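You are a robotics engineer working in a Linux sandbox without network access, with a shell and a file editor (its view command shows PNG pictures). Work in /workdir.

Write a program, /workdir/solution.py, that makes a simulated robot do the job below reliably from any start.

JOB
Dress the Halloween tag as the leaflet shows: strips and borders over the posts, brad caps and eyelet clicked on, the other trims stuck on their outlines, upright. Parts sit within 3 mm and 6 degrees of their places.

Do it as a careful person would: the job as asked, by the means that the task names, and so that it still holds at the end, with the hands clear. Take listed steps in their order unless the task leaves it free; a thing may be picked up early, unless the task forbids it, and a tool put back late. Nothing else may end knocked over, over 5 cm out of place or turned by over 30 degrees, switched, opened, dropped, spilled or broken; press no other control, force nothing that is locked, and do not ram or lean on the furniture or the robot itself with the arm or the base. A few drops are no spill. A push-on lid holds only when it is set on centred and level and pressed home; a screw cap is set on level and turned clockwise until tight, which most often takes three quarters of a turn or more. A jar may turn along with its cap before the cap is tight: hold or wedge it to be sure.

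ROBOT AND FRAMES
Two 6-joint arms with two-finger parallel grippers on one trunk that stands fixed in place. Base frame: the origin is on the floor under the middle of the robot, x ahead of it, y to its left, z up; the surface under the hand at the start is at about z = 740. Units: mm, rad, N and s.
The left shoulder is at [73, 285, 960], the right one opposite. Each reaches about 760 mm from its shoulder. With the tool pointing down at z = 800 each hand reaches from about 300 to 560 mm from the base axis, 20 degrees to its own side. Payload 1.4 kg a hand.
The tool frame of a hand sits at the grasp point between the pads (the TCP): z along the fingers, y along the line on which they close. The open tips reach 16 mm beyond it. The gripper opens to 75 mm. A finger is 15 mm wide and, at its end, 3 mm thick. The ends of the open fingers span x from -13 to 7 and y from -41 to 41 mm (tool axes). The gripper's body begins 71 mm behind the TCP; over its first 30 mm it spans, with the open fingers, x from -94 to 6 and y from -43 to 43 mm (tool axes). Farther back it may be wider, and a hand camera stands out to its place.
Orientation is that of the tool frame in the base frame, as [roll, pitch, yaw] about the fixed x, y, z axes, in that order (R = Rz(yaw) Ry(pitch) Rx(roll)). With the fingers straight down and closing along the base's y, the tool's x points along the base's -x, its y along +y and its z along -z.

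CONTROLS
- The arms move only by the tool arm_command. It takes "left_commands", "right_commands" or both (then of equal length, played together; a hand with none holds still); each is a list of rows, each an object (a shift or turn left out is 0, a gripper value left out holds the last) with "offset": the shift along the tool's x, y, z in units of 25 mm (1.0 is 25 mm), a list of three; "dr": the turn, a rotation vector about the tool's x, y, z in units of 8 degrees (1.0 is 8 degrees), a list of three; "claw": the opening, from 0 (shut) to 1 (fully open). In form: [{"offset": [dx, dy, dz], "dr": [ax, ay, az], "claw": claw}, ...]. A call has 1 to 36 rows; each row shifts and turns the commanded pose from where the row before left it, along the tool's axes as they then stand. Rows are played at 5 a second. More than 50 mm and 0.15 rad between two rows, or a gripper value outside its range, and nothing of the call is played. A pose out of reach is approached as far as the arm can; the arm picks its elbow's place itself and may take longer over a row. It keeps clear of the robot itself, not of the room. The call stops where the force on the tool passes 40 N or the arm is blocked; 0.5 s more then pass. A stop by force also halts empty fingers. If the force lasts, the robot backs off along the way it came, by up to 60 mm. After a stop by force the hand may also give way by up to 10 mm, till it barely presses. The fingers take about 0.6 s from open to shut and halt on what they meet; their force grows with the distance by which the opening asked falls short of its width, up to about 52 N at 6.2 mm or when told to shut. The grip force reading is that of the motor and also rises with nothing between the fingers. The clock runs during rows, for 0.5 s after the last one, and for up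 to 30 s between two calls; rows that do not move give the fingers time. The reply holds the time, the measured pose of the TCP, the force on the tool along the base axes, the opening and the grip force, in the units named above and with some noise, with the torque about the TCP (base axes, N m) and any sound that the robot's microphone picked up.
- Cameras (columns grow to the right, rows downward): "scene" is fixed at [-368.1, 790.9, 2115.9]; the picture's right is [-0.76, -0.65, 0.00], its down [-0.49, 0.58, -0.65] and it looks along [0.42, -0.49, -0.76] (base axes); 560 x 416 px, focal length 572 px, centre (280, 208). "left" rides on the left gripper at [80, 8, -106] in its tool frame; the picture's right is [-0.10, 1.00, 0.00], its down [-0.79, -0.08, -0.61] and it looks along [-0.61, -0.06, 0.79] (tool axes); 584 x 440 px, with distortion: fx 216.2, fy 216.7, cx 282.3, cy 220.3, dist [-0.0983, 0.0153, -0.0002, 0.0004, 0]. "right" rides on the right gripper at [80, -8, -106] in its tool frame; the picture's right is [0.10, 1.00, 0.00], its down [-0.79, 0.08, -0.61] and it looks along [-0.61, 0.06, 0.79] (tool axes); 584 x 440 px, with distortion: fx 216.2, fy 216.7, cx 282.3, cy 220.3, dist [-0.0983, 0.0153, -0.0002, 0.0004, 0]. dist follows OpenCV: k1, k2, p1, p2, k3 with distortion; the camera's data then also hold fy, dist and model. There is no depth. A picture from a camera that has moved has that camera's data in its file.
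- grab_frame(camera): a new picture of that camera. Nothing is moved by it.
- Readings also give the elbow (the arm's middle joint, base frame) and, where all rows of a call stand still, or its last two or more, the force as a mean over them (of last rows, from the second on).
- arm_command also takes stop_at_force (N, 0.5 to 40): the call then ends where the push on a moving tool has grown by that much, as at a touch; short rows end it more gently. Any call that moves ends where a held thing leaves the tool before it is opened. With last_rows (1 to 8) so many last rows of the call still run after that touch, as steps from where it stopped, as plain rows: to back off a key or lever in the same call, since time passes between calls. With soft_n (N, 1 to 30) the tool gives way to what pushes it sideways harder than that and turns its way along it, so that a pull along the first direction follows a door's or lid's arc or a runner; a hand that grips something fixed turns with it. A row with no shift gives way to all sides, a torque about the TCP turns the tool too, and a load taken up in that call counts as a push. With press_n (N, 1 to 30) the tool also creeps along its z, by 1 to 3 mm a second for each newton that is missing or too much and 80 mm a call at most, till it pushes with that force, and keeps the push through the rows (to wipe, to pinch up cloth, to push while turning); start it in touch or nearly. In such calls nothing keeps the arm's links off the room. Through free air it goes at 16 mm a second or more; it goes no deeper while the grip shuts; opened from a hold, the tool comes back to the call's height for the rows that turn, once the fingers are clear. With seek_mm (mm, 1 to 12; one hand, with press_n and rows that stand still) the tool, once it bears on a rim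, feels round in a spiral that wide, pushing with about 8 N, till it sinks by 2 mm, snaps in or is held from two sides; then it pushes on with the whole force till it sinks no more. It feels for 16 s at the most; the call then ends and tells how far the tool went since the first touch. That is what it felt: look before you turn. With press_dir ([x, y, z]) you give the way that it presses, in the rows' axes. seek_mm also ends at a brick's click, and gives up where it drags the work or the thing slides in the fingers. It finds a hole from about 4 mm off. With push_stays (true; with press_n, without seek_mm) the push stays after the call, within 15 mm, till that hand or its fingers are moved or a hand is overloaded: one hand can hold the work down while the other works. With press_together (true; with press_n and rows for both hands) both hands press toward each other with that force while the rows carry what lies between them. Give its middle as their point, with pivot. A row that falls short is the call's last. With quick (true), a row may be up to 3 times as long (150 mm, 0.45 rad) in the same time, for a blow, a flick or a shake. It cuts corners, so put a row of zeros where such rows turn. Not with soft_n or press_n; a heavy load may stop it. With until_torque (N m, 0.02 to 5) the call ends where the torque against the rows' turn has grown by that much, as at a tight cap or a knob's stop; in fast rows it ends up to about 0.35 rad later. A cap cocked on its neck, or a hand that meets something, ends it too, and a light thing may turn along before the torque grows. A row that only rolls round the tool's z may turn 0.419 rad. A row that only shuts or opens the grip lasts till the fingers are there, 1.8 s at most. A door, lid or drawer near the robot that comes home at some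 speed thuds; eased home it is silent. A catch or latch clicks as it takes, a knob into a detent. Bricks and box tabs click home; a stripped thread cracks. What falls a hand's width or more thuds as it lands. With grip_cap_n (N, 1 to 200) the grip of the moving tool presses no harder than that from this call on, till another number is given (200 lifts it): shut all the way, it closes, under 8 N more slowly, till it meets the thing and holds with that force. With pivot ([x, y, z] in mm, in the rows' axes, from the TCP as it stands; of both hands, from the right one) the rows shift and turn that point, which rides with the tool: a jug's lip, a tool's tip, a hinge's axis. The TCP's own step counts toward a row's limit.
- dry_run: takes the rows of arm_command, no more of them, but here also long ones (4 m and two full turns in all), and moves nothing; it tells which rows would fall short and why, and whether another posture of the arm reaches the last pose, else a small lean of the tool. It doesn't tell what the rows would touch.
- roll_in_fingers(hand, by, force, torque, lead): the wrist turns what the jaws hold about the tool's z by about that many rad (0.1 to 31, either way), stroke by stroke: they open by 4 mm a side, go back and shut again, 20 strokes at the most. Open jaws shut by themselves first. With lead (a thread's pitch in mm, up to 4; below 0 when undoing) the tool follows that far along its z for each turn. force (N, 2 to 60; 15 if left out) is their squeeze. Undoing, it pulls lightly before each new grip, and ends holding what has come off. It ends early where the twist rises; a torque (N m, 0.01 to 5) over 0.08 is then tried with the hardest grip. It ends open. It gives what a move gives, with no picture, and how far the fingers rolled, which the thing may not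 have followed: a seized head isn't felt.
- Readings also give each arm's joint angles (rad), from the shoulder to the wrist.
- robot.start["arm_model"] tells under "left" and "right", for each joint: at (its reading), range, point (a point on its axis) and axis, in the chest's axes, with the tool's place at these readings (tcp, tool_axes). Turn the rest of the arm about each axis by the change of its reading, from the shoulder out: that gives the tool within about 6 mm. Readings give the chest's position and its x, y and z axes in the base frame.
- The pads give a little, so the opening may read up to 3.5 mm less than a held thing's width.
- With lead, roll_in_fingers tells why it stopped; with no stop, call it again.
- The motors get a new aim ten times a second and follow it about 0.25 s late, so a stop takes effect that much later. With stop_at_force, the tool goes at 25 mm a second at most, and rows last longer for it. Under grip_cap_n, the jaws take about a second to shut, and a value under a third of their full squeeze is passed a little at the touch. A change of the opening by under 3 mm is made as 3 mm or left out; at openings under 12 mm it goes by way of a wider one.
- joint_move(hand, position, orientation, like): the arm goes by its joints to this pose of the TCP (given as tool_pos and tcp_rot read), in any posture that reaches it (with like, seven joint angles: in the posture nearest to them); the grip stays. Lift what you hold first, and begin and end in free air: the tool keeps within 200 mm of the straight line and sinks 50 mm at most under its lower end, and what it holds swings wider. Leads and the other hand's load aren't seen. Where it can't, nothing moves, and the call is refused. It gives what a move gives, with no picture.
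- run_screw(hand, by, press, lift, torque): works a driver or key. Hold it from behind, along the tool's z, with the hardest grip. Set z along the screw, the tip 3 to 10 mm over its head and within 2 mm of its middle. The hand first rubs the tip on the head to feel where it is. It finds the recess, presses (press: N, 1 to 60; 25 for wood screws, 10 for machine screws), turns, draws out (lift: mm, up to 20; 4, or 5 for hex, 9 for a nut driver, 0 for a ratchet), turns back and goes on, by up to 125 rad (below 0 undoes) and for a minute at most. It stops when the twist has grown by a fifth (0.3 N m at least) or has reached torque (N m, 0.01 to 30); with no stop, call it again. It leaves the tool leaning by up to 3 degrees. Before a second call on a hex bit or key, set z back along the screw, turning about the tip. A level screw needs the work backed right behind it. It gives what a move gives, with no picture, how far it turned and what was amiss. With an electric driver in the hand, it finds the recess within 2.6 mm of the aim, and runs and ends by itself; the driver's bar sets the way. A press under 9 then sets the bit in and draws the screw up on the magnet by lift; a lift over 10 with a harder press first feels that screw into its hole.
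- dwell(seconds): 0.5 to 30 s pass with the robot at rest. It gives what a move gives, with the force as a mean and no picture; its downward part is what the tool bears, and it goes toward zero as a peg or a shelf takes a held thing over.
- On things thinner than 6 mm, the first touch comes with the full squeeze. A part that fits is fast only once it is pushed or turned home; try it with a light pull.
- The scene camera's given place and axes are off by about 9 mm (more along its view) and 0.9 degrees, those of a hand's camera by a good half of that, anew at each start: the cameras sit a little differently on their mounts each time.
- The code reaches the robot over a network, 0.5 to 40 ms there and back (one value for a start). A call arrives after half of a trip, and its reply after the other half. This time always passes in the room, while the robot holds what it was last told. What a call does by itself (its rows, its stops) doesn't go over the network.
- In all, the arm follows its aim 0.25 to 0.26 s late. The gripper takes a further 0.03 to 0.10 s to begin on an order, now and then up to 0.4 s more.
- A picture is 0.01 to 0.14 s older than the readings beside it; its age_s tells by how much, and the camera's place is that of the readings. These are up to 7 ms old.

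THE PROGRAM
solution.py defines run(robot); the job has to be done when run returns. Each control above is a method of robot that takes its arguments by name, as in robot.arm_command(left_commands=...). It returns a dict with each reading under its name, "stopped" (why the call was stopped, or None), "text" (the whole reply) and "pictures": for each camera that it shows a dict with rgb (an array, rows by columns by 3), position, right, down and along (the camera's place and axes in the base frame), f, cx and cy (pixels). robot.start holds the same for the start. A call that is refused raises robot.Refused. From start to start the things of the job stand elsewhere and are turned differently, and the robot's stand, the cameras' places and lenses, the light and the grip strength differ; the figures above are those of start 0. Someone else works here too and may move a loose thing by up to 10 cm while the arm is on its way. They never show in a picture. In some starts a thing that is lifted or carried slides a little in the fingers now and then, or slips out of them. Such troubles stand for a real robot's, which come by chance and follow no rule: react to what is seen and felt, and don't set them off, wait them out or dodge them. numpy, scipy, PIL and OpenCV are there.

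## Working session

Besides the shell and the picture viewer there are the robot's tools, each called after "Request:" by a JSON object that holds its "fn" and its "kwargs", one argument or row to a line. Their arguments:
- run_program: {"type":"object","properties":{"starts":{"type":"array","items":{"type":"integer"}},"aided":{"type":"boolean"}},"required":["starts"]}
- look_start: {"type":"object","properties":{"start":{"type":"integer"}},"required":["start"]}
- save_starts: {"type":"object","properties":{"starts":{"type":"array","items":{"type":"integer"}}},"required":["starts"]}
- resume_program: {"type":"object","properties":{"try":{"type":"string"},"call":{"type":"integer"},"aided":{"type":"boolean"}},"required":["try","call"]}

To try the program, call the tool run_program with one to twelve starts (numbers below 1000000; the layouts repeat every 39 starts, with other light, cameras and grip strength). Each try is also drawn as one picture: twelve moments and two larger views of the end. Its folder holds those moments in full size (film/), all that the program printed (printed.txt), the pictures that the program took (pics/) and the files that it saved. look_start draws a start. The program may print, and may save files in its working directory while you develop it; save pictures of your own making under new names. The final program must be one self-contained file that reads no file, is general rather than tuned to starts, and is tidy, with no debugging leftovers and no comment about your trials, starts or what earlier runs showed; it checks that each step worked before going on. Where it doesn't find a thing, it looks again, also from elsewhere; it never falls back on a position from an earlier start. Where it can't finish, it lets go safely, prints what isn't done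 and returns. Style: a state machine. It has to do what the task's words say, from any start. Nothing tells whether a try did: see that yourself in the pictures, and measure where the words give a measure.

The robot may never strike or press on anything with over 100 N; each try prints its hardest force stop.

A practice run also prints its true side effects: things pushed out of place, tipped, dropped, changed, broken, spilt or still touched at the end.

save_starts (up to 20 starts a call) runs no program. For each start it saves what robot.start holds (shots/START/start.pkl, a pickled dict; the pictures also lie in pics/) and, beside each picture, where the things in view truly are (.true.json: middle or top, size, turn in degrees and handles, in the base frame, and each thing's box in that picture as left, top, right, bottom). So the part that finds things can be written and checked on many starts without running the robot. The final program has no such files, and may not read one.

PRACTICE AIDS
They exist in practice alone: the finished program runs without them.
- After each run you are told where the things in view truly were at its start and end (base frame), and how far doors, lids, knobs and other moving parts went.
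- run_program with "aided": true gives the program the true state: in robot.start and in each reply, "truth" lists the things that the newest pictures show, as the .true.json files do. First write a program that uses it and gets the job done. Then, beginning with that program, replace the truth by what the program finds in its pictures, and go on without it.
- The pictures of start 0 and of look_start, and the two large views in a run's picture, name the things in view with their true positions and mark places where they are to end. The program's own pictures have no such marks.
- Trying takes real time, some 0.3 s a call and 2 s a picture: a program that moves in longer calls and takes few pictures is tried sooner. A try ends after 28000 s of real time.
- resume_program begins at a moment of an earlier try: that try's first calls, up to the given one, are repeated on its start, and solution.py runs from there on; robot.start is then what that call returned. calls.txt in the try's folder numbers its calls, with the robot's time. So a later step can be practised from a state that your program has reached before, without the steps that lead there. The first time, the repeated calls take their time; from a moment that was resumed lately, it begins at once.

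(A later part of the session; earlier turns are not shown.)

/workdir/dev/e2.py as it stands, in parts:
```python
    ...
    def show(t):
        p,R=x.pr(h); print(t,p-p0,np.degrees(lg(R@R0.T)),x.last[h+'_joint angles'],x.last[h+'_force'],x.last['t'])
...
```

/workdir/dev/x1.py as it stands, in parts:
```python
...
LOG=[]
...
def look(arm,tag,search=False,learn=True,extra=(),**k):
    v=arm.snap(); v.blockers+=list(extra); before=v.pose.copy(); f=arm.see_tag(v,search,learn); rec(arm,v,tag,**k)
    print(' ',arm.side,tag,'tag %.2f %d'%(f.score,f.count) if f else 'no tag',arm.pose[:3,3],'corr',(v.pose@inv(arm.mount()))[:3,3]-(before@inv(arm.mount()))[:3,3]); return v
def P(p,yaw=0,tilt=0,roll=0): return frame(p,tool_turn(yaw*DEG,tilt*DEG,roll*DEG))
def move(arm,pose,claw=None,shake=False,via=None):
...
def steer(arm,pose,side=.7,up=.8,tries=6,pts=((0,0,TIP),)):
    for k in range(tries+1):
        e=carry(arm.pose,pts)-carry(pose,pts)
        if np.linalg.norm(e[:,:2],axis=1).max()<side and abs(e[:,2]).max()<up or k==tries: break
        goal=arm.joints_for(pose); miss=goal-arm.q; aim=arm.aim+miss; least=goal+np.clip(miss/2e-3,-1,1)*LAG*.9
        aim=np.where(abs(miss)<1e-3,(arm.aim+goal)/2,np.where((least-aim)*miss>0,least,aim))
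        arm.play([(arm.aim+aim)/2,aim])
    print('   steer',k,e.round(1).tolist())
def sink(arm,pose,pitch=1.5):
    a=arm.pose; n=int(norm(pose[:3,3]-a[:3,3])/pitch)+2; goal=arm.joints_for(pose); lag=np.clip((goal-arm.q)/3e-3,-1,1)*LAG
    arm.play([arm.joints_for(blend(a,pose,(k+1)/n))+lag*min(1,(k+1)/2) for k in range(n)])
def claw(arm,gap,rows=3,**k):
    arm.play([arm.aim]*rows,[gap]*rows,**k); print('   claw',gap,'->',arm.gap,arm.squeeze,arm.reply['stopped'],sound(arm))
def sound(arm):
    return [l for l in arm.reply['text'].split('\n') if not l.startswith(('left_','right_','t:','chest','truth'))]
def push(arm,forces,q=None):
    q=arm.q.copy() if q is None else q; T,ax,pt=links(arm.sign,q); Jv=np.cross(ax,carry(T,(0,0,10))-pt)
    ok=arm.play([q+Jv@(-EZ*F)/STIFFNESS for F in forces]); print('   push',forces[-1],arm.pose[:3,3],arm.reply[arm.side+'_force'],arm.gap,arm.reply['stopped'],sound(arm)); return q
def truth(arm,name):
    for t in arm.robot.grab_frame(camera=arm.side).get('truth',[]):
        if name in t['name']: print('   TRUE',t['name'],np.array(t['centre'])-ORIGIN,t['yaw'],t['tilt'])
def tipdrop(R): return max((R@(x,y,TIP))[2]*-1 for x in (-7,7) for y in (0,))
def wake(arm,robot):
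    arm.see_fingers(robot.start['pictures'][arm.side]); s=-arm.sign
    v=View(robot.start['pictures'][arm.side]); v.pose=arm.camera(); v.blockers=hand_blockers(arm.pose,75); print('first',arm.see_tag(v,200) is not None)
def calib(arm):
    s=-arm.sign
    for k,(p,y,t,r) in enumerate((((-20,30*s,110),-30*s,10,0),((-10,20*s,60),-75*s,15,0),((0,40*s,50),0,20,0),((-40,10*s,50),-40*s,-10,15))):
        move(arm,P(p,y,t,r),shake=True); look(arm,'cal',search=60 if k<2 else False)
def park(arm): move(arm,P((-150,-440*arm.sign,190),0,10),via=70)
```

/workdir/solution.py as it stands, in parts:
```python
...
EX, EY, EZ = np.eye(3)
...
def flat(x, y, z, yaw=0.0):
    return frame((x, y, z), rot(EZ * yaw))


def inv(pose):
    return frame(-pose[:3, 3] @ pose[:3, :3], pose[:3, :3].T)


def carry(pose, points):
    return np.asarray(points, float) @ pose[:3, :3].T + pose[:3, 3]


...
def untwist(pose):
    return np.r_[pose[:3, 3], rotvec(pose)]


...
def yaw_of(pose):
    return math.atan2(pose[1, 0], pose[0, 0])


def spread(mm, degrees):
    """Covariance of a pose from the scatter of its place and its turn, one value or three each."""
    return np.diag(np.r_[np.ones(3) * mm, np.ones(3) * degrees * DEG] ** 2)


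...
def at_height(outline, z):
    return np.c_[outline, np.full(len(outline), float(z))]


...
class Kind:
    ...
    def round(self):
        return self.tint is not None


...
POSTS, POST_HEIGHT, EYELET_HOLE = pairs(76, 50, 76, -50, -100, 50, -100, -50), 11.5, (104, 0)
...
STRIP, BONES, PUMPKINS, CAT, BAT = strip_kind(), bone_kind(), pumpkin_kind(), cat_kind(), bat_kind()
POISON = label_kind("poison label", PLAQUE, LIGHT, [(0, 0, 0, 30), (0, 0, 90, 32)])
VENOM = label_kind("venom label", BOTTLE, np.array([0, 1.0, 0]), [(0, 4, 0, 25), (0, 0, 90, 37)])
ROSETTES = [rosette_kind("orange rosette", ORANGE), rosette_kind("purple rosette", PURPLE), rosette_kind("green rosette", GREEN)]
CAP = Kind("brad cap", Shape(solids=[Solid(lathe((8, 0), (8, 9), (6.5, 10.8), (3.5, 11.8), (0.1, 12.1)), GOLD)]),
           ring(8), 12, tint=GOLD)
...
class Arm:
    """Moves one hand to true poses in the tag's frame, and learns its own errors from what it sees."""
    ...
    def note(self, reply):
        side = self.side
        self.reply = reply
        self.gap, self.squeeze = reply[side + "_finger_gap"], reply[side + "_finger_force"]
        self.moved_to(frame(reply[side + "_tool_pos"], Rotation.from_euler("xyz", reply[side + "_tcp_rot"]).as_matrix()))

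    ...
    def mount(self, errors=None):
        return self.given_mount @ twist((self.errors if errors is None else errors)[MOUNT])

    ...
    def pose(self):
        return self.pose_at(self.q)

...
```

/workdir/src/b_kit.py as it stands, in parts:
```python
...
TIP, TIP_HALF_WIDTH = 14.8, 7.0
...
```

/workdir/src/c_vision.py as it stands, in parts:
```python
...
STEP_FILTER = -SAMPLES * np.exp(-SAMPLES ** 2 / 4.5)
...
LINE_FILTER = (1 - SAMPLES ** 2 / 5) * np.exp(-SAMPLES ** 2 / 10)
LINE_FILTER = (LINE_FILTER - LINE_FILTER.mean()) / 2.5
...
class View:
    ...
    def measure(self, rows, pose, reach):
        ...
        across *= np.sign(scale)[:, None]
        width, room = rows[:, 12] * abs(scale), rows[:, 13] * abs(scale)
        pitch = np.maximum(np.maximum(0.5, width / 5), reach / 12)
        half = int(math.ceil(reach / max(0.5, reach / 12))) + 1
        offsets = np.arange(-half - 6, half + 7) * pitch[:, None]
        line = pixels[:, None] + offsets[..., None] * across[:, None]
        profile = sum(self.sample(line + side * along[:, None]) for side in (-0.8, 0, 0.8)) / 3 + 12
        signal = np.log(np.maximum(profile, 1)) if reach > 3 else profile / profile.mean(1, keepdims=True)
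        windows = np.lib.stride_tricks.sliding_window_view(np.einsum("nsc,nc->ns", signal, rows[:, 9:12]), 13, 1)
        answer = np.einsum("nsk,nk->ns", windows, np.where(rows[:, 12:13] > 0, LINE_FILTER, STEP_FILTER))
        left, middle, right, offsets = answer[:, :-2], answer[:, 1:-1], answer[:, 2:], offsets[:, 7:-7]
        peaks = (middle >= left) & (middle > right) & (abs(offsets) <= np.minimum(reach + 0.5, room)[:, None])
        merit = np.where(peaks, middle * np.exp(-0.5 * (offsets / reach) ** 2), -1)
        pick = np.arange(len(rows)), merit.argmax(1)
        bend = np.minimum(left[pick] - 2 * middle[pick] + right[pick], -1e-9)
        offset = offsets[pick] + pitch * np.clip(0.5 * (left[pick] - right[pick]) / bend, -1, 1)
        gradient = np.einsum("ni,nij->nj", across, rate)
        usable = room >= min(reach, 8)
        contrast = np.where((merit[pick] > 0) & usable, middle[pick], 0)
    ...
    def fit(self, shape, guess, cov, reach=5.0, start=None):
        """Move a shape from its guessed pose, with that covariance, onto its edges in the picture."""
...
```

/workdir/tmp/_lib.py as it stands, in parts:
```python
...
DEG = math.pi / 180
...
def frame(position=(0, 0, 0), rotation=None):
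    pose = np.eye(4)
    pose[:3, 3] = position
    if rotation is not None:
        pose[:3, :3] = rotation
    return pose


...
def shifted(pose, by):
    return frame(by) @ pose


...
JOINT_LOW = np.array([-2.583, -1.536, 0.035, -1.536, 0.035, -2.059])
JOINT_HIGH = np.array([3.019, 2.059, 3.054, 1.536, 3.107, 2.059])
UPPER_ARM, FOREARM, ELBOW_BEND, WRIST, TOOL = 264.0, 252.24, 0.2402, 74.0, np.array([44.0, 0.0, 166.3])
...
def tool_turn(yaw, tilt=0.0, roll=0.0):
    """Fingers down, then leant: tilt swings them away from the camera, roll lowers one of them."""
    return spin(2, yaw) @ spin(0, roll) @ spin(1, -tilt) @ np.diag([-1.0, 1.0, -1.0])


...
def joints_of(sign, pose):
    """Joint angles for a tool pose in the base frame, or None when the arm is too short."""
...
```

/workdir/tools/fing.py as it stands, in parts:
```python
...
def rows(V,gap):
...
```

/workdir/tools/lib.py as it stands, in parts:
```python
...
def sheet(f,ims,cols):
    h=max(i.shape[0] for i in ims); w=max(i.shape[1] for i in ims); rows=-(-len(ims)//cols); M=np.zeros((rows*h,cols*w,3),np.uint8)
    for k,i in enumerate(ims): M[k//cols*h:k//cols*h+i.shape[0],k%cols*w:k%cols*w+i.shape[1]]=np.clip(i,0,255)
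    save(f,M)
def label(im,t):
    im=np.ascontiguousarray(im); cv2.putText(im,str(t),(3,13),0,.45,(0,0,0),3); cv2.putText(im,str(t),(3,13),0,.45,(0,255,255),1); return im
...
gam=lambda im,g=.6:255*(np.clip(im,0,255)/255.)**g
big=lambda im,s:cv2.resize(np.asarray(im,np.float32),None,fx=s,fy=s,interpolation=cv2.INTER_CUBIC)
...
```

```bash
cd /workdir && cat > tools/show.py <<'E'
exec(open('/workdir/tools/lib.py').read())
# show.py run pattern cols [x0 y0 x1 y1 scale]
import re
L=pickle.load(open(glob.glob('/workdir/runs/%s*/log.pkl'%sys.argv[1])[0],'rb')); pat=sys.argv[2]; cols=int(sys.argv[3]); c=[float(a) for a in sys.argv[4:]] or [0,0,584,280,1]
x0,y0,x1,y1=map(int,c[:4]); ims=[label(big(gam(d['rgb'][y0:y1,x0:x1],.7),c[4]).clip(0,255).astype(np.uint8),'%d %s %s'%(k,d['side'][0],d['tag'])) for k,d in enumerate(L) if re.search(pat,'%d %s %s'%(k,d['side'],d['tag']))]
print(len(ims)); sheet('/workdir/tmp/a.png',ims[:24],cols)
E
python3 tools/show.py 014 'strip' 5 170 0 420 290 1.4; grep -n -i stop runs/014_start0/calls.txt | head -5 | cut -c1-300; sed -n 20,45p runs/014_start0/calls.txt | cut -c1-160
```

```text
14
20 39.5 s grab_frame
21 42.7 s arm_command
22 43.6 s arm_command
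23 44.5 s arm_command
24 45.5 s arm_command
25 46.4 s arm_command
26 47.3 s arm_command
27 48.3 s arm_command
28 49.7 s arm_command
29 50.7 s arm_command
30 50.7 s grab_frame
31 51.7 s arm_command
32 52.6 s arm_command
33 53.5 s arm_command
34 54.5 s arm_command
35 55.4 s arm_command
36 56.4 s arm_command
37 57.3 s arm_command
38 58.2 s arm_command
39 61.6 s arm_command
40 61.6 s grab_frame
41 63.0 s arm_command
42 64.1 s arm_command
43 64.1 s grab_frame
44 64.2 s grab_frame
45 69.2 s arm_command
```

View /workdir/tmp/a.png

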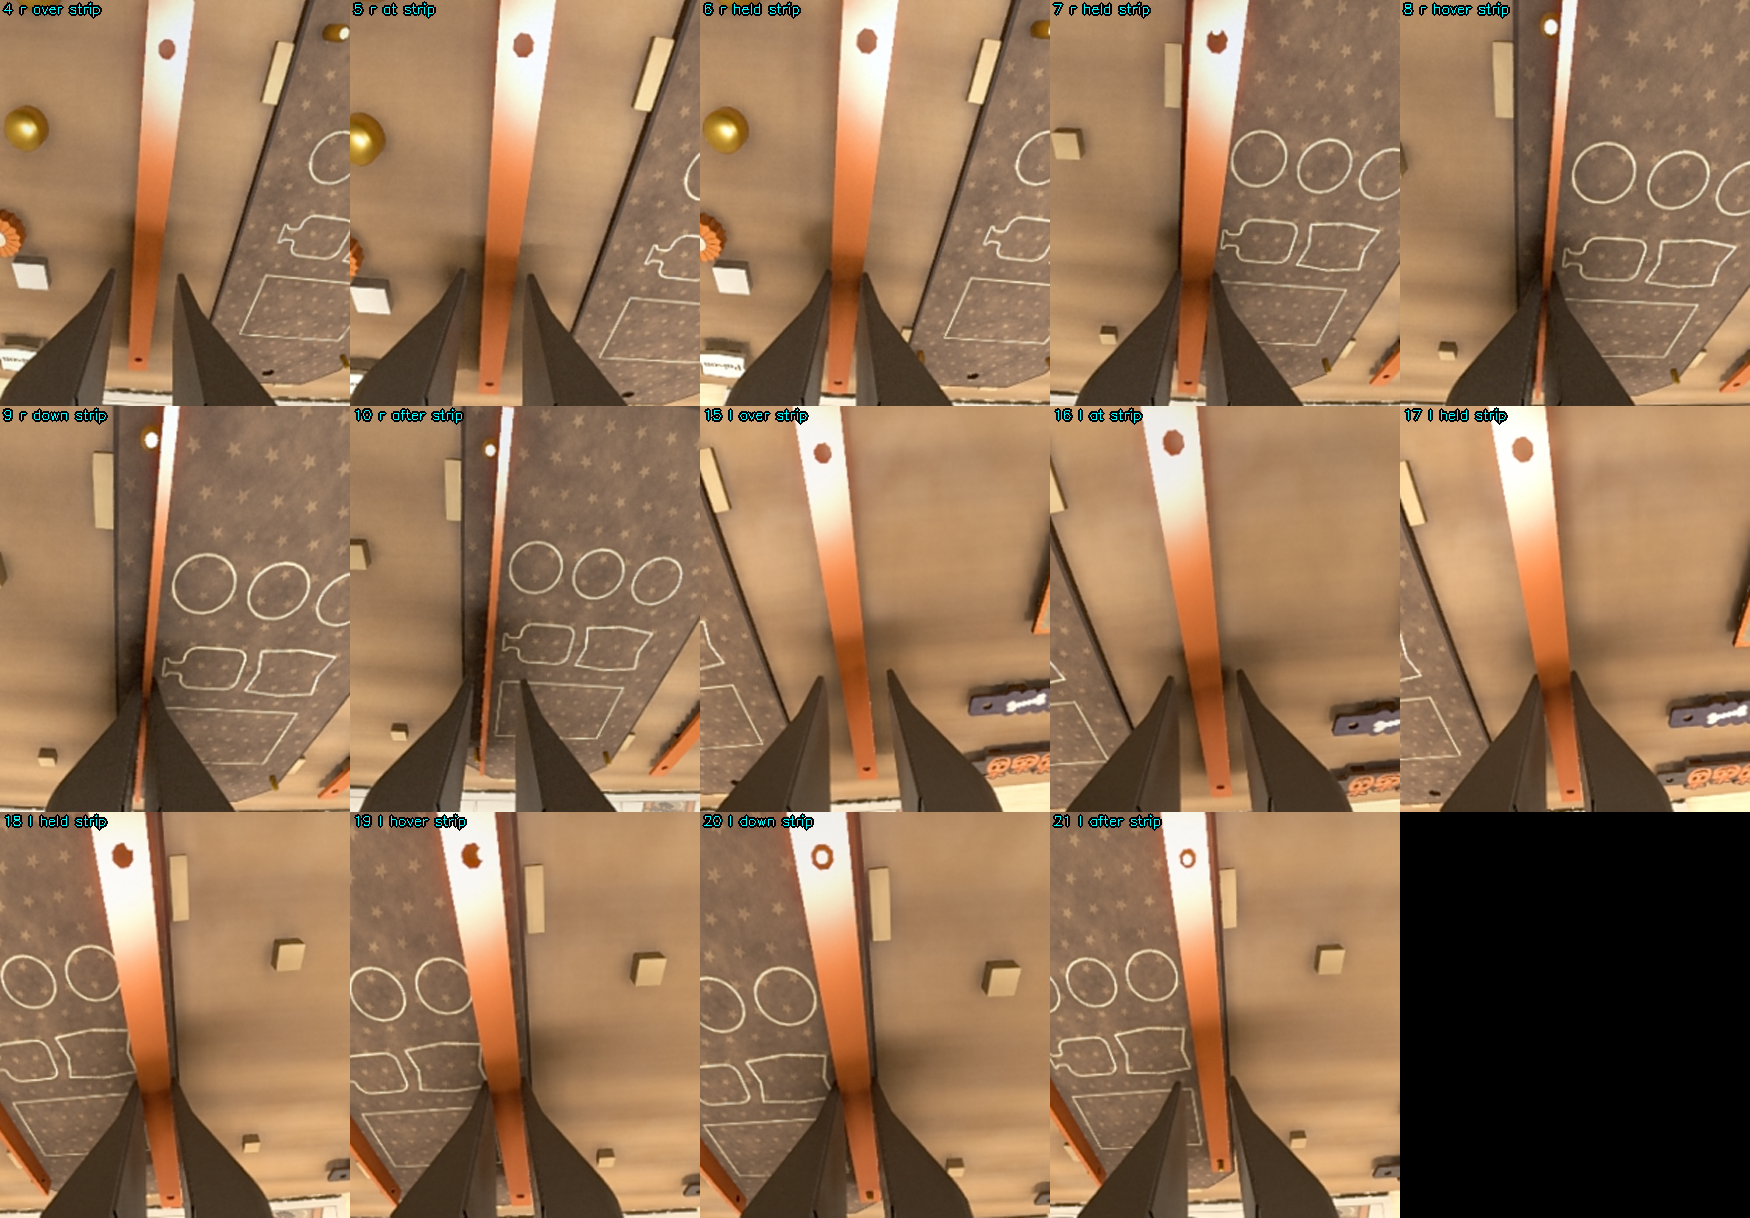

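```bash
cd /workdir && cat > tools/t6.py <<'E'
exec(open('/workdir/tools/lib.py').read())
TAGS=[(390,-15),(390,85),(440,-65),(440,135),(490,-15),(490,35),(490,85),(540,135),(540,85),(540,-15),(540,-65)]
def ok(sign,T,o):
    for dz in (0,25):
        q=joints_of(sign,shifted(T,np.r_[o,753+dz]))
        if q is None or (q<JOINT_LOW+.06).any() or (q>JOINT_HIGH-.06).any() or q[2]<ELBOW_BEND+.3: return False
    return True
def need(sign,pos,heading,o):
    for roll in range(0,31,2):
        for tilt in range(0,47,3):
            for yaw in (heading+90,heading-90):
                for r in (roll,-roll):
                    R=tool_turn(yaw*DEG,tilt*DEG,r*DEG)
                    if ok(sign,frame(np.array(pos)-R@(0,0,TIP),R),o): return '%2d/%2d'%(roll,tilt)
    return '  -  '
for o in TAGS:
    s='%-11s'%(o,)
    for n,home,t,off,h in (('bone',(35,230,3),(76,0,3),31,0),('pump',(100,230,3),(-100,0,3),29,0),('cat',(-40,230,3),(33,0,0),26,0),('bat',(-124,230,3),(48.7,-10,5),0,0),('pois',(95,-190,3),(-20,20,0),0,0),('ven',(95,-270,3),(-20,-20,0),0,0)):
        sg=-1 if home[1]>0 else 1
        s+='| %s %s %s'%(n,need(sg,np.add(home,(0,-sg*off,0)),h,o),need(sg,np.add(t,(0,-sg*off,0)),h,o))
        if off: s+=' c%s o%s'%(need(sg,np.array(t),h,o),need(-sg,np.add(t,(0,sg*off,0)),h,o))
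    print(s)
E
python3 tools/t6.py
```

```text
(390, -15) | bone  0/ 0  0/ 0 c 0/ 9 o 0/ 0| pump  0/ 0  0/ 0 c 0/ 0 o 0/ 0| cat  0/ 0  0/ 0 c 0/ 0 o 0/ 0| bat  0/ 0  0/ 3| pois  0/ 0  0/ 0| ven  0/ 0  0/ 0
(390, 85)  | bone  0/ 0  0/ 0 c 0/ 0 o 0/15| pump  0/ 0  0/ 0 c 0/ 0 o 0/ 0| cat  0/ 0  0/ 0 c 0/ 0 o 0/ 6| bat  0/ 0  0/ 0| pois  0/ 0  0/ 6| ven  0/ 0  0/ 0
(440, -65) | bone  0/ 0  0/27 c 0/33 o 0/ 0| pump  0/ 0  0/ 0 c 0/ 0 o 0/ 0| cat  0/ 0  0/15 c 0/21 o 0/ 0| bat  0/ 0  0/27| pois  0/ 0  0/ 0| ven  0/ 0  0/ 0
(440, 135) | bone  0/ 0  0/ 0 c 0/ 0 o 0/42| pump  0/ 0  0/ 0 c 0/ 0 o 0/ 3| cat  0/ 0  0/ 0 c 0/ 0 o 0/30| bat  0/ 0  0/ 0| pois  0/ 0  0/27| ven  0/ 0  0/18
(490, -15) | bone  0/ 0  0/39 c 0/45 o 0/33| pump  2/ 0  0/ 0 c 0/ 0 o 0/ 0| cat  0/ 0  0/21 c 0/27 o 0/15| bat  0/ 0  0/33| pois  0/27  0/ 6| ven  2/ 0  0/ 0
(490, 35)  | bone  0/ 0  0/30 c 0/36 o 0/42| pump  2/ 0  0/ 0 c 0/ 0 o 0/ 0| cat  0/ 0  0/ 0 c 0/15 o 0/24| bat  0/ 0  0/24| pois  0/33  0/18| ven  0/24  0/ 9
(490, 85)  | bone  0/ 0  0/21 c 0/27 o 4/45| pump  2/ 0  0/ 0 c 0/ 0 o 0/ 0| cat  0/ 0  0/ 0 c 0/ 0 o 0/33| bat  0/ 0  0/ 0| pois  0/39  0/27| ven  0/30  0/18
(540, 135) | bone  0/ 0  8/24 c 6/45 o24/45| pump 14/ 0  0/ 0 c 0/ 0 o 0/21| cat  0/ 0  0/ 0 c 0/21 o12/45| bat  0/ 0  0/42| pois 14/39  6/45| ven 12/33  0/45
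(540, 85)  | bone  0/ 0  6/45 c 8/39 o18/42| pump 14/ 0  0/ 0 c 0/ 0 o 0/ 9| cat  0/ 0  0/27 c 0/30 o 6/45| bat  0/ 0  0/45| pois 12/39  0/42| ven 12/21  0/33
(540, -15) | bone  0/ 0 10/45 c14/42 o 8/45| pump 14/ 0  0/ 0 c 0/ 0 o 0/ 0| cat  0/ 0  0/42 c 2/45 o 0/39| bat  0/ 0  6/45| pois 12/ 0  0/21| ven 12/ 0  0/15
(540, -65) | bone  0/ 0 14/45 c18/45 o 8/36| pump 12/33  0/ 6 c 0/12 o 0/ 0| cat  0/ 0  4/45 c 6/45 o 0/30| bat  0/ 0 12/45| pois 12/ 0  0/12| ven 12/ 0  0/ 0
```

```bash
cd /workdir && python3 - <<'E'
s=open('dev/x1.py').read()
s=s.replace("""    print(' ',arm.side,tag,'tag %.2f %d'%(f.score,f.count) if f else 'no tag',arm.pose[:3,3],'corr',(v.pose@inv(arm.mount()))[:3,3]-(before@inv(arm.mount()))[:3,3]); return v""","""    LOG[-1]['tagfit']=f and (f.score,f.count); return v""")
s=s.replace("    print('   steer',k,e.round(1).tolist())","    if k==tries: print('   steer missed',e.mean(0))")
s=s.replace("if not l.startswith(('left_','right_','t:','chest','truth'))","if not l.startswith(('left','right','t:','chest','truth','stops so'))")
s=s.replace("""if name in t['name']: print(""","""if name in t['name'] and abs(t['centre'][1]-ORIGIN[1])<70: print(""")
open('dev/x1.py','w').write(s)
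s=open('src/c_vision.py').read()
s=s.replace('''        windows = np.lib.stride_tricks.sliding_window_view(np.einsum("nsc,nc->ns", signal, rows[:, 9:12]), 13, 1)
        answer = np.einsum("nsk,nk->ns", windows, np.where(rows[:, 12:13] > 0, LINE_FILTER, STEP_FILTER))
''','''        windows = np.lib.stride_tricks.sliding_window_view(signal, 13, 1)
        change = np.einsum("nsck,nk->nsc", windows, np.where(rows[:, 12:13] > 0, LINE_FILTER, STEP_FILTER))
        answer = np.einsum("nsc,nc->ns", change, rows[:, 9:12])
        glare = profile[:, 6:-6].min(2).max(1) > 205
        either = np.maximum(answer, change.mean(2) * 0.7)
        answer = np.where((glare & (rows[:, 9] > 0))[:, None], either, answer)
''')
open('src/c_vision.py','w').write(s)
E
cat > dev/e7.py <<'E'
ORIGIN=np.array([390,-15,753]); D6=np.array([1,1,1,57.3,57.3,57.3])
def grasp(yaw,tilt,gx,gy,tipz,roll=0):
    R=tool_turn(yaw*DEG,tilt*DEG,roll*DEG); return frame(np.array([gx,gy,tipz+tipdrop(R)])-R@(0,0,TIP)*(1,1,0),R)
def pick(arm,kind,pose,G,width,name,force=15):
    print('==',kind.name); z=pose[2,3]
    move(arm,shifted(pose@G,EZ*22),claw=width+14,shake=True,via=50)
    v=look(arm,'over '+name); f=v.fit(kind.shape,pose,spread((4,4,.5),(.5,.5,3)),7); print('  part %.2f'%f.score,untwist(f.pose)*D6); pose=flat(*f.pose[:2,3],z,0 if kind.round else yaw_of(f.pose))
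    sink(arm,pose@G,2.5); steer(arm,pose@G,1.2,.6)
    v=look(arm,'at '+name); f=v.fit(kind.shape,pose,spread((2,2,.5),(.5,.5,2)),4)
    before=arm.pose; claw(arm,0,5,grip_cap_n=force)
    held=inv(arm.pose)@f.pose; held[1,3]=inv(G)[1,3]
    move(arm,shifted(arm.pose,EZ*25)); return inhand(arm,kind,held,name,spread((1.5,1.5,.7),2))[0]
def inhand(arm,kind,held,name,cov):
    v=look(arm,'held '+name); f=v.fit(kind.shape,v.pose@inv(arm.mount())@held,cov,5); new=arm.mount()@inv(v.pose)@f.pose
    print('  held %.2f'%f.score,untwist(inv(held)@new)*D6); LOG[-1]['part']=f.pose; return new,f
def bring(arm,kind,held,target,name,above):
    move(arm,shifted(target,EZ*(above+9))@inv(held),shake=True,via=50); held,f=inhand(arm,kind,held,name,spread(.4,.5))
    pts=carry(held,at_height(kind.outline[::max(1,len(kind.outline)//4)],0)); hover=shifted(target,EZ*above)
    sink(arm,hover@inv(held)); steer(arm,hover@inv(held),.9,1.2,6,pts); look(arm,'hover '+name)
    steer(arm,hover@inv(held),.7,1.2,8,pts); return held
def finish(arm,kind,target,width,name):
    claw(arm,width+7); move(arm,shifted(arm.pose,EZ*35)); v=look(arm,'after '+name); f=v.fit(kind.shape,target,spread((2,2,.5),(1,1,2)),5); print('  final %.2f'%f.score,untwist(inv(target)@f.pose)*D6); truth(arm,name)
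def do(arm,kind,home,target,yaw,tilt,grip,tipz,posts,name,z=3,yaw2=0):
    held=pick(arm,kind,flat(*home,z),grasp(yaw,tilt,*grip[:2],tipz),grip[3],name); target=target@flat(0,0,0,yaw2*DEG)
    held=bring(arm,kind,held,target,name,(POST_HEIGHT-target[2,3]+2) if posts else 2.5)
    sink(arm,shifted(target,EZ*(2 if posts else -1))@inv(held),1.0); print('  down',untwist(inv(target)@arm.pose@held)*D6,sound(arm))
    look(arm,'down '+name,learn=False)
    if not posts:
        q=push(arm,[2,4,4]); push(arm,[8,8],q); push(arm,[4,1,1],q)
    finish(arm,kind,target,grip[3],name)
def cap(arm,home,z,post,yaw,tilt,yaw2,how):
    name='cap'; held=pick(arm,CAP,flat(*home,z),grasp(yaw,tilt,0,0,2.5),16,name,30)
    up=held[:3,2]; target=flat(*post,6,(yaw2-yaw)*DEG); held=bring(arm,CAP,held,target,name,7.5)
    sink(arm,shifted(target,EZ*1)@inv(held),1.0); print('  down',untwist(inv(target)@arm.pose@held)*D6,sound(arm)); look(arm,'down cap',learn=False)
    if how==0:
        q=arm.q.copy()
        for F in (4,8,12,16,20,25,30):
            push(arm,[F,F],q)
        look(arm,'pressed cap',learn=False); push(arm,[15,5,0],q)
    else:
        d=(arm.pose[:3,:3].T@-EZ).tolist()
        arm.note(arm.robot.arm_command(**{arm.side+'_commands':[{}]*3},press_n=25,seek_mm=4,press_dir=d)); print('  seek',untwist(inv(target)@arm.pose@held)*D6,arm.reply['stopped'],sound(arm),arm.reply[arm.side+'_force']); look(arm,'pressed cap',learn=False); arm.aim=arm.q.copy()
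    finish(arm,CAP,target,16,name)
def run(robot):
    L,R=Arm(robot,'left'),Arm(robot,'right')
    try:
        wake(L,robot); wake(R,robot); park(L); calib(R)
        do(R,STRIP,(0,-105),flat(-12,-50,0),0,8,STRIP.grips[0],-0.5,True,'strip')
        park(R); calib(L)
        do(L,STRIP,(0,105),flat(-12,50,0),0,8,STRIP.grips[0],-0.5,True,'strip')
        do(L,BONES,(35,230),flat(76,0,3),-90,20,BONES.grips[0],-1,True,'bone')
        do(L,PUMPKINS,(100,230),flat(-100,0,3),-90,0,PUMPKINS.grips[0],-1,True,'pumpkin')
        park(L)
        cap(R,(-106,-207),-5,(-100,-50),0,5,30,0)
        cap(R,(-103,-149),-5,(-100,50),20,15,40,1)
        cap(R,(-57,-159),-5,(76,-50),20,25,30,1)
        cap(R,(-77,-399),-13,(76,50),0,35,30,0)
        park(R)
        do(L,CAT,(-40,230),flat(33,0,0),-90,8,CAT.grips[0],1.5,False,'cat')
        do(L,BAT,(-124,230),flat(48.7,-10,5),-90,20,BAT.grips[0],2,False,'bat')
        park(L)
        do(R,POISON,(95,-190),flat(-20,20.5,0),90,8,POISON.grips[0],2,False,'poison')
        do(R,VENOM,(95,-270),flat(-20,-20.5,0),90,8,VENOM.grips[0],2,False,'venom')
        do(R,ROSETTES[0],(-7,-181),flat(-59,28,0),90,8,(0,0,0,23),4,False,'rosette',-5)
    finally:
        pickle.dump(LOG,open('log.pkl','wb')); 
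        for a in (L,R): a.robot=None; a.reply=None
        pickle.dump((L.__dict__,R.__dict__),open('arms.pkl','wb'))
E
cat src/*.py dev/x1.py dev/e7.py > solution.py
```

```text
(no output)
```

Request:
{"fn": "run_program", "kwargs": {
  "starts": [0],
  "aided": true
}}

```text
start 0: the program ran to its end; ended at 560 s after 399 calls; force stops 0; side effects: none; picture: runs/015_start0/film.png
truly, at the start (base frame, mm): glitter strip middle [390.0, 90.0, 757.0], turned -90.0 degrees; glitter strip middle [390.0, -120.0, 757.0], turned -90.0 degrees; pumpkin border middle [490.0, 215.0, 757.0], turned -90.0 degrees; bone border middle [425.0, 215.0, 757.0], turned -90.0 degrees; cat picture middle [350.0, 215.0, 759.0], turned -90.0 degrees; poison label middle [485.0, -205.0, 760.0], turned -90.0 degrees; venom label middle [485.0, -285.0, 760.0], turned -90.0 degrees; paper rosette middle [383.0, -196.0, 755.0], turned -39.0 degrees; paper rosette middle [352.0, -312.0, 755.0], turned -60.0 degrees; paper rosette middle [395.0, -284.0, 755.0], turned -72.0 degrees; chipboard bat middle [266.0, 215.0, 760.0], turned -90.0 degrees; brad cap middle [284.0, -222.0, 754.0], turned 178.0 degrees; brad cap middle [287.0, -164.0, 754.0], turned 36.0 degrees; brad cap middle [333.0, -174.0, 754.0], turned 35.0 degrees; brad cap middle [313.0, -414.0, 746.0], turned 134.0 degrees; tufted eyelet middle [256.0, -314.0, 757.0], turned -168.0 degrees
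truly, at the end (base frame, mm): glitter strip middle [377.0, 34.0, 754.0], turned -90.0 degrees; glitter strip middle [378.0, -65.0, 754.0], turned -90.0 degrees; pumpkin border middle [290.0, -16.0, 757.0], turned -90.0 degrees; bone border middle [472.0, -16.0, 757.0], turned -97.0 degrees; cat picture middle [424.0, -15.0, 755.0], turned -90.0 degrees; poison label middle [372.0, 5.0, 756.0], turned -90.0 degrees; venom label middle [370.0, -37.0, 756.0], turned -90.0 degrees; paper rosette middle [332.0, 13.0, 760.0], turned -44.0 degrees; paper rosette middle [352.0, -312.0, 755.0], turned -60.0 degrees; paper rosette middle [395.0, -284.0, 755.0], turned -72.0 degrees; chipboard bat middle [437.0, -21.0, 761.0], turned -87.0 degrees; brad cap middle [290.0, -66.0, 765.0], turned -152.0 degrees; brad cap middle [290.0, 34.0, 765.0], turned 58.0 degrees; brad cap middle [466.0, -65.0, 766.0], turned 45.0 degrees; tufted eyelet middle [257.0, -316.0, 757.0], turned -85.0 degrees; tag project board middle [375.0, -15.0, 748.0], turned -90.0 degrees
[]
   push 1 [35.19  3.26 17.38] [-1.3, 0.5, 0.1] 53.3 None []
   claw 61 -> 61.3 0.0 None []
  final 0.74 [ 1.24 -0.35 -0.57 -0.32  0.04  0.05]
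   TRUE cat picture [34.  0.  2.] -90.0 0
== bat
  part 0.60 [-123.7   228.93    2.53    0.39   -0.02   -0.07]
   claw 0 -> 11.2 20.5 None []
  held 0.55 [-0.2  -1.69  0.09  2.34 -0.61 -1.46]
  held 0.55 [ 0.   -0.01 -0.01 -0.03 -0.04  0.04]
  down [ 0.18 -0.24 -0.29  0.02 -0.16  0.03] []
   push 4 [49.09 -0.33 20.72] [0.9, -0.9, 3.1] 11.2 None []
   push 8 [48.87  0.14 19.91] [-0.9, 0.1, 6.8] 11.2 None []
   push 1 [49.22 -0.81 21.35] [-1.5, 0.9, -0.3] 11.2 None []
   claw 19 -> 19.1 0.1 None []
  final 0.49 [-1.99  2.24 -0.36  0.97  0.35  2.59]
   TRUE chipboard bat [47. -6.  8.] -87.0 0
== poison label
  part 1.00 [  95.49 -188.93    1.93   -0.59   -0.16    0.04]
   claw 0 -> 29.4 13.2 None []
  held 0.97 [-0.05 -0.53 -0.33 -0.68  0.83  0.2 ]
  held 1.00 [ 0.   -0.06  0.13  0.25  0.    0.  ]
  down [ 1.43 -0.69 -0.7  -0.04 -0.06 -0.2 ] []
   push 4 [-19.26  16.53  17.58] [0.3, 0.0, 3.2] 29.4 None []
   push 8 [-19.56  16.55  16.77] [-0.9, -0.6, 7.5] 29.4 None []
   push 1 [-17.79  18.19  18.73] [1.1, 0.8, -0.1] 29.4 None []
   claw 37 -> 37.4 0.1 None []
  final 1.00 [ 2.89 -0.1  -0.58 -0.23 -0.14 -0.31]
   TRUE poison label [-17.  20.   3.] -90.0 0
== venom label
  part 0.97 [  95.87 -270.75    2.31   -0.2    -0.02   -0.11]
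   claw 0 -> 23.8 13.8 None []
  held 0.92 [ 0.06 -0.81 -0.33 -0.9   0.04  0.06]
  held 0.76 [-0.05 -0.02  0.09  0.25  0.    0.05]
  down [-0.28 -0.39 -0.45 -0.06 -0.    0.08] []
   push 4 [-20.52 -20.01  17.3 ] [-0.7, 1.4, 6.7] 23.8 None []
   push 8 [-21.02 -19.92  16.87] [0.2, 0.4, 7.2] 23.8 None []
   push 1 [-20.32 -19.73  17.67] [-0.8, -0.4, 0.5] 23.8 None []
   claw 32 -> 31.7 0.1 None []
  final 0.99 [ 0.46 -0.43 -0.21  0.81 -0.42 -0.28]
   TRUE venom label [-20. -22.   3.] -90.0 0
== orange rosette
  part 0.67 [  -6.78 -181.54   -5.12   -0.04   -0.21   -0.25]
   steer missed [0.2  0.21 1.64]
   claw 0 -> 21.7 13.4 None []
  held 0.64 [-0.39 -1.32 -0.69 -1.92  0.81  0.23]
  held 0.66 [ 0.05  0.15  0.02 -0.11  0.    0.  ]
  down [-0.4  -0.72 -0.45 -0.23 -0.    0.12] []
   push 4 [-59.89  26.62  20.99] [-0.7, -0.9, 4.1] 21.6 None []
   push 8 [-59.91  26.42  20.49] [-0.7, 0.0, 7.5] 21.6 None []
   push 1 [-60.03  26.75  21.68] [-0.1, -0.8, 0.7] 21.6 None []
   claw 30 -> 29.6 0.0 None []
  final 0.58 [ 1.11  0.21 -0.15  0.12 -0.42  0.11]
   TRUE paper rosette [-58.  28.   7.] -44.0 0
```

```bash
cd /workdir && cat runs/015_start0/printed.txt | cut -c1-330 | head -150
```

```text
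first True
first True
== strip
  part 0.63 [   0.01 -104.94    3.25   -0.06    0.06   -0.01]
   claw 0 -> 13.2 13.9 None []
  held 0.71 [-0.14 -0.12  0.78  0.   -0.78 -0.07]
  held 0.50 [ 0.09 -0.14  1.1  -0.05 -1.86 -0.08]
  down [-0.02  0.23  5.21  0.02  0.15  0.12] []
   claw 21 -> 21.2 0.0 None []
  final 0.72 [ 0.13  1.01  0.02 -0.04  0.39  0.53]
   TRUE glitter strip [-12. -50.   1.] -90.0 0
== strip
  part 0.69 [ -0.11 105.02   3.51   0.05  -0.08   0.08]
   claw 0 -> 13.3 12.9 None []
  held 0.76 [-0.25  0.06  0.35  0.16  0.66 -0.21]
  held 0.62 [ 0.02 -0.01  0.14 -0.03 -0.04  0.02]
   steer missed [-1.93 -0.16  0.8 ]
   steer missed [-0.97  0.76 -1.18]
  down [-0.79 -0.07  2.73  0.18  0.28 -0.15] []
   claw 21 -> 21.4 0.1 None []
  final 0.70 [-0.08 -1.15 -0.12 -0.05  0.18 -0.45]
   TRUE glitter strip [-12.  50.   1.] -90.0 0
   TRUE glitter strip [-12. -49.   1.] -90.0 0
== bone border
  part 0.81 [ 34.79 231.14   2.79  -0.02  -0.04   0.08]
   claw 0 -> 19.4 8.6 None []
  held 0.81 [-0.01 -1.43  0.21 -0.21 -1.52  0.07]
  held 0.74 [-0.02 -0.08 -0.04  0.05  0.05 -0.02]
   steer missed [ 1.23 -1.63  0.04]
  down [ 2.5  -0.62  7.69 -0.36 -0.57  0.07] []
   claw 27 -> 27.4 0.0 None []
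  final 0.29 [ 1.5  -1.47  0.12 -0.4  -0.1  -0.69]
   TRUE bone border [78.  0. 11.] -90.0 44
== pumpkin border
  part 0.89 [100.45 230.8    3.01   0.27  -0.05  -0.08]
   claw 0 -> 28.3 12.3 None []
  held 0.86 [-0.37 -1.83  0.99 -0.57 -1.76 -0.05]
  held 0.77 [-0.02  0.05  0.17  0.08 -0.02 -0.08]
  down [ 0.43 -0.59  6.75 -0.17 -0.12 -0.1 ] []
   claw 36 -> 36.2 0.1 None []
  final 0.73 [ 0.1  -0.07  0.31  0.12  0.04 -0.21]
   TRUE pumpkin border [-100.    0.    4.] -90.0 0
== brad cap
  part 0.60 [-105.59 -207.69   -5.01    0.     -0.     -0.16]
   claw 0 -> 15.0 30.2 None []
  held 0.57 [-0.03  0.   -0.07  0.09 -0.03 -0.11]
  held 0.50 [ 0.6   0.15  0.41 -0.02  0.08  0.  ]
  down [-0.22  0.19  1.2  -0.    0.15 -0.04] []
   push 4 [-101.88  -51.02   23.95] [-0.5, -0.1, 1.7] 15.0 None []
   push 8 [-101.47  -51.54   23.56] [0.1, 0.2, 6.1] 15.0 None []
   push 12 [-102.16  -51.25   23.05] [0.3, 0.2, 8.9] 15.0 None []
   push 16 [-101.85  -51.38   21.94] [-0.8, -0.3, 12.8] 15.0 None ['heard: snap']
   push 20 [-102.24  -51.29   21.62] [-0.7, 0.1, 16.8] 15.0 None []
   push 25 [-101.91  -51.93   19.24] [-0.2, 0.8, 19.3] 15.0 None []
   push 30 [-101.8   -52.25   18.64] [0.0, 0.0, 25.1] 15.0 None []
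   push 0 [-102.22  -51.34   21.39] [0.3, -0.1, -1.3] 15.0 None []
   claw 23 -> 23.0 0.1 None []
  final 0.46 [ 0.32 -1.13  0.01 -0.1  -0.    0.08]
   TRUE brad cap [-100.  -50.   12.] -152.0 0
== brad cap
  part 0.62 [-102.33 -149.3    -5.04    0.01   -0.      0.12]
   claw 0 -> 14.5 31.2 None []
  held 0.50 [ 1.4   0.57  0.3  -0.12  0.34 -0.04]
  held 0.50 [-0.19 -0.11 -0.25  0.01 -0.03 -0.  ]
   steer missed [0.69 0.16 0.16]
  down [-0.4   0.38  2.69 -0.05  0.03 -0.01] []
  seek [-0.36  0.45 -1.05  0.78 -0.22  0.29] stopped in row 3 (right hand): it sank and bears again, or is held from two sides; the commanded pose is now the measured one ['the right tool went since the first touch: [-0.4, 0.0, -1.5]', 'heard: snap', 'stopped in row 3 (right hand): it sank and bears again, or is held from two si
   claw 23 -> 22.6 0.0 None []
  final 0.52 [ 0.7  -0.75  0.03  0.03 -0.    0.09]
   TRUE brad cap [-100.  -51.   12.] -152.0 0
   TRUE brad cap [-100.   49.   12.] 58.0 0
== brad cap
  part 0.62 [ -56.12 -159.12   -5.03    0.02    0.01   -0.11]
   claw 0 -> 14.6 26.4 None []
  held 0.57 [ 1.45  0.16  0.21 -0.66  0.92  0.04]
  held 0.57 [ 0.06  0.12  0.14 -0.03  0.03 -0.  ]
  down [0.01 0.02 3.3  0.05 0.05 0.2 ] []
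  seek [-0.4   0.58  1.99  0.54 -0.87  0.04] stopped in row 3 (right hand): it sank and bears again, or is held from two sides; the commanded pose is now the measured one ['the right tool went since the first touch: [-0.7, -0.4, 1.0]', 'stopped in row 3 (right hand): it sank and bears again, or is held from two sides; the comman
   claw 23 -> 22.7 0.0 None []
  final 0.52 [ 2.35  0.92  0.15  0.01  0.06 -0.04]
   TRUE brad cap [-100.   49.   12.] 58.0 0
   TRUE brad cap [ 76. -50.  13.] 45.0 0
== brad cap
  part 0.48 [ -76.57 -400.36  -13.04    0.     -0.01   -0.12]
   steer missed [11.79 29.66 38.54]
   claw 0 -> 0.0 40.2 None []
  held 0.00 [-0.  0.  0.  0.  0. -0.]
  held 0.00 [-0. -0.  0. -0. -0.  0.]
  down [ 0.02  1.17  4.47 -0.26 -0.08  0.82] []
   push 4 [66.61 43.61 56.59] [-0.3, -0.3, -0.3] 0.0 None []
   push 8 [54.33 32.66 37.81] [0.5, -0.5, 0.7] 0.0 None []
   push 12 [38.27 18.79 18.77] [-0.4, -0.4, 1.5] 0.0 None []
   push 16 [34.93 16.54 14.77] [-0.6, -0.7, 4.4] 0.0 None []
   push 20 [34.56 15.42 14.16] [1.5, 0.9, 7.3] 0.0 None []
   push 25 [33.71 13.39 13.1 ] [1.6, 1.7, 13.8] 0.0 None []
   push 30 [31.96 10.55 10.76] [2.1, 3.4, 18.9] 0.0 None []
   push 0 [74.35 50.23 64.04] [0.5, 1.1, -0.6] 0.0 None []
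   claw 23 -> 23.0 0.1 None []
  final 0.08 [-1.29 -0.14 -0.07  0.01 -0.03  0.01]
   TRUE brad cap [-100.   49.   12.] 58.0 0
   TRUE brad cap [ 76. -50.  13.] 45.0 0
== cat picture
  part 0.79 [-39.74 229.68   3.06  -0.27   0.09   0.02]
   claw 0 -> 53.3 12.8 None []
  held 0.88 [-0.03 -1.3   0.1  -0.01 -0.11 -0.07]
  held 0.84 [ 0.01 -0.18 -0.07 -0.23 -0.08 -0.04]
   steer missed [ 1.91 -1.13  1.79]
  down [ 2.65 -2.31  1.41 -0.56 -0.41  0.11] []
   push 4 [35.48  2.9  15.2 ] [-0.5, -1.1, 2.2] 53.3 None []
   push 8 [35.18  3.12 14.5 ] [1.0, -1.4, 6.9] 53.3 None []
   push 1 [35.19  3.26 17.38] [-1.3, 0.5, 0.1] 53.3 None []
   claw 61 -> 61.3 0.0 None []
  final 0.74 [ 1.24 -0.35 -0.57 -0.32  0.04  0.05]
   TRUE cat picture [34.  0.  2.] -90.0 0
== bat
  part 0.60 [-123.7   228.93    2.53    0.39   -0.02   -0.07]
   claw 0 -> 11.2 20.5 None []
  held 0.55 [-0.2  -1.69  0.09  2.34 -0.61 -1.46]
  held 0.55 [ 0.   -0.01 -0.01 -0.03 -0.04  0.04]
  down [ 0.18 -0.24 -0.29  0.02 -0.16  0.03] []
   push 4 [49.09 -0.33 20.72] [0.9, -0.9, 3.1] 11.2 None []
   push 8 [48.87  0.14 19.91] [-0.9, 0.1, 6.8] 11.2 None []
   push 1 [49.22 -0.81 21.35] [-1.5, 0.9, -0.3] 11.2 None []
   claw 19 -> 19.1 0.1 None []
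  final 0.49 [-1.99  2.24 -0.36  0.97  0.35  2.59]
   TRUE chipboard bat [47. -6.  8.] -87.0 0
== poison label
  part 1.00 [  95.49 -188.93    1.93   -0.59   -0.16    0.04]
   claw 0 -> 29.4 13.2 None []
  held 0.97 [-0.05 -0.53 -0.33 -0.68  0.83  0.2 ]
  held 1.00 [ 0.   -0.06  0.13  0.25  0.    0.  ]
  down [ 1.43 -0.69 -0.7  -0.04 -0.06 -0.2 ] []
   push 4 [-19.26  16.53  17.58] [0.3, 0.0, 3.2] 29.4 None []
   push 8 [-19.56  16.55  16.77] [-0.9, -0.6, 7.5] 29.4 None []
   push 1 [-17.79  18.19  18.73] [1.1, 0.8, -0.1] 29.4 None []
   claw 37 -> 37.4 0.1 None []
  final 1.00 [ 2.89 -0.1  -0.58 -0.23 -0.14 -0.31]
   TRUE poison label [-17.  20.   3.] -90.0 0
== venom label
  part 0.97 [  95.87 -270.75    2.31   -0.2    -0.02   -0.11]
   claw 0 -> 23.8 13.8 None []
  held 0.92 [ 0.06 -0.81 -0.33 -0.9   0.04  0.06]
  held 0.76 [-0.05 -0.02  0.09  0.25  0.    0.05]
  down [-0.28 -0.39 -0.45 -0.06 -0.    0.08] []
   push 4 [-20.52 -20.01  17.3 ] [-0.7, 1.4, 6.7] 23.8 None []
   push 8 [-21.02 -19.92  16.87] [0.2, 0.4, 7.2] 23.8 None []
   push 1 [-20.32 -19.73  17.67] [-0.8, -0.4, 0.5] 23.8 None []
   claw 32 -> 31.7 0.1 None []
  final 0.99 [ 0.46 -0.43 -0.21  0.81 -0.42 -0.28]
   TRUE venom label [-20. -22.   3.] -90.0 0
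```

```bash
cd /workdir && ls runs/015_start0 runs/015_start0/film; python3 tools/show.py 015 '(hover|after|down|pressed) (bone|cap|cat|bat|poison|ros)' 6 190 90 390 270 1.5
```

```text
runs/015_start0:
arms.pkl
calls.txt
film
film.png
log.pkl
pics
printed.txt
solution.py

runs/015_start0/film:
00_0s.png
01_34s.png
02_63s.png
03_95s.png
04_120s.png
05_150s.png
06_181s.png
07_228s.png
08_289s.png
09_370s.png
10_460s.png
11_560s.png
31
```

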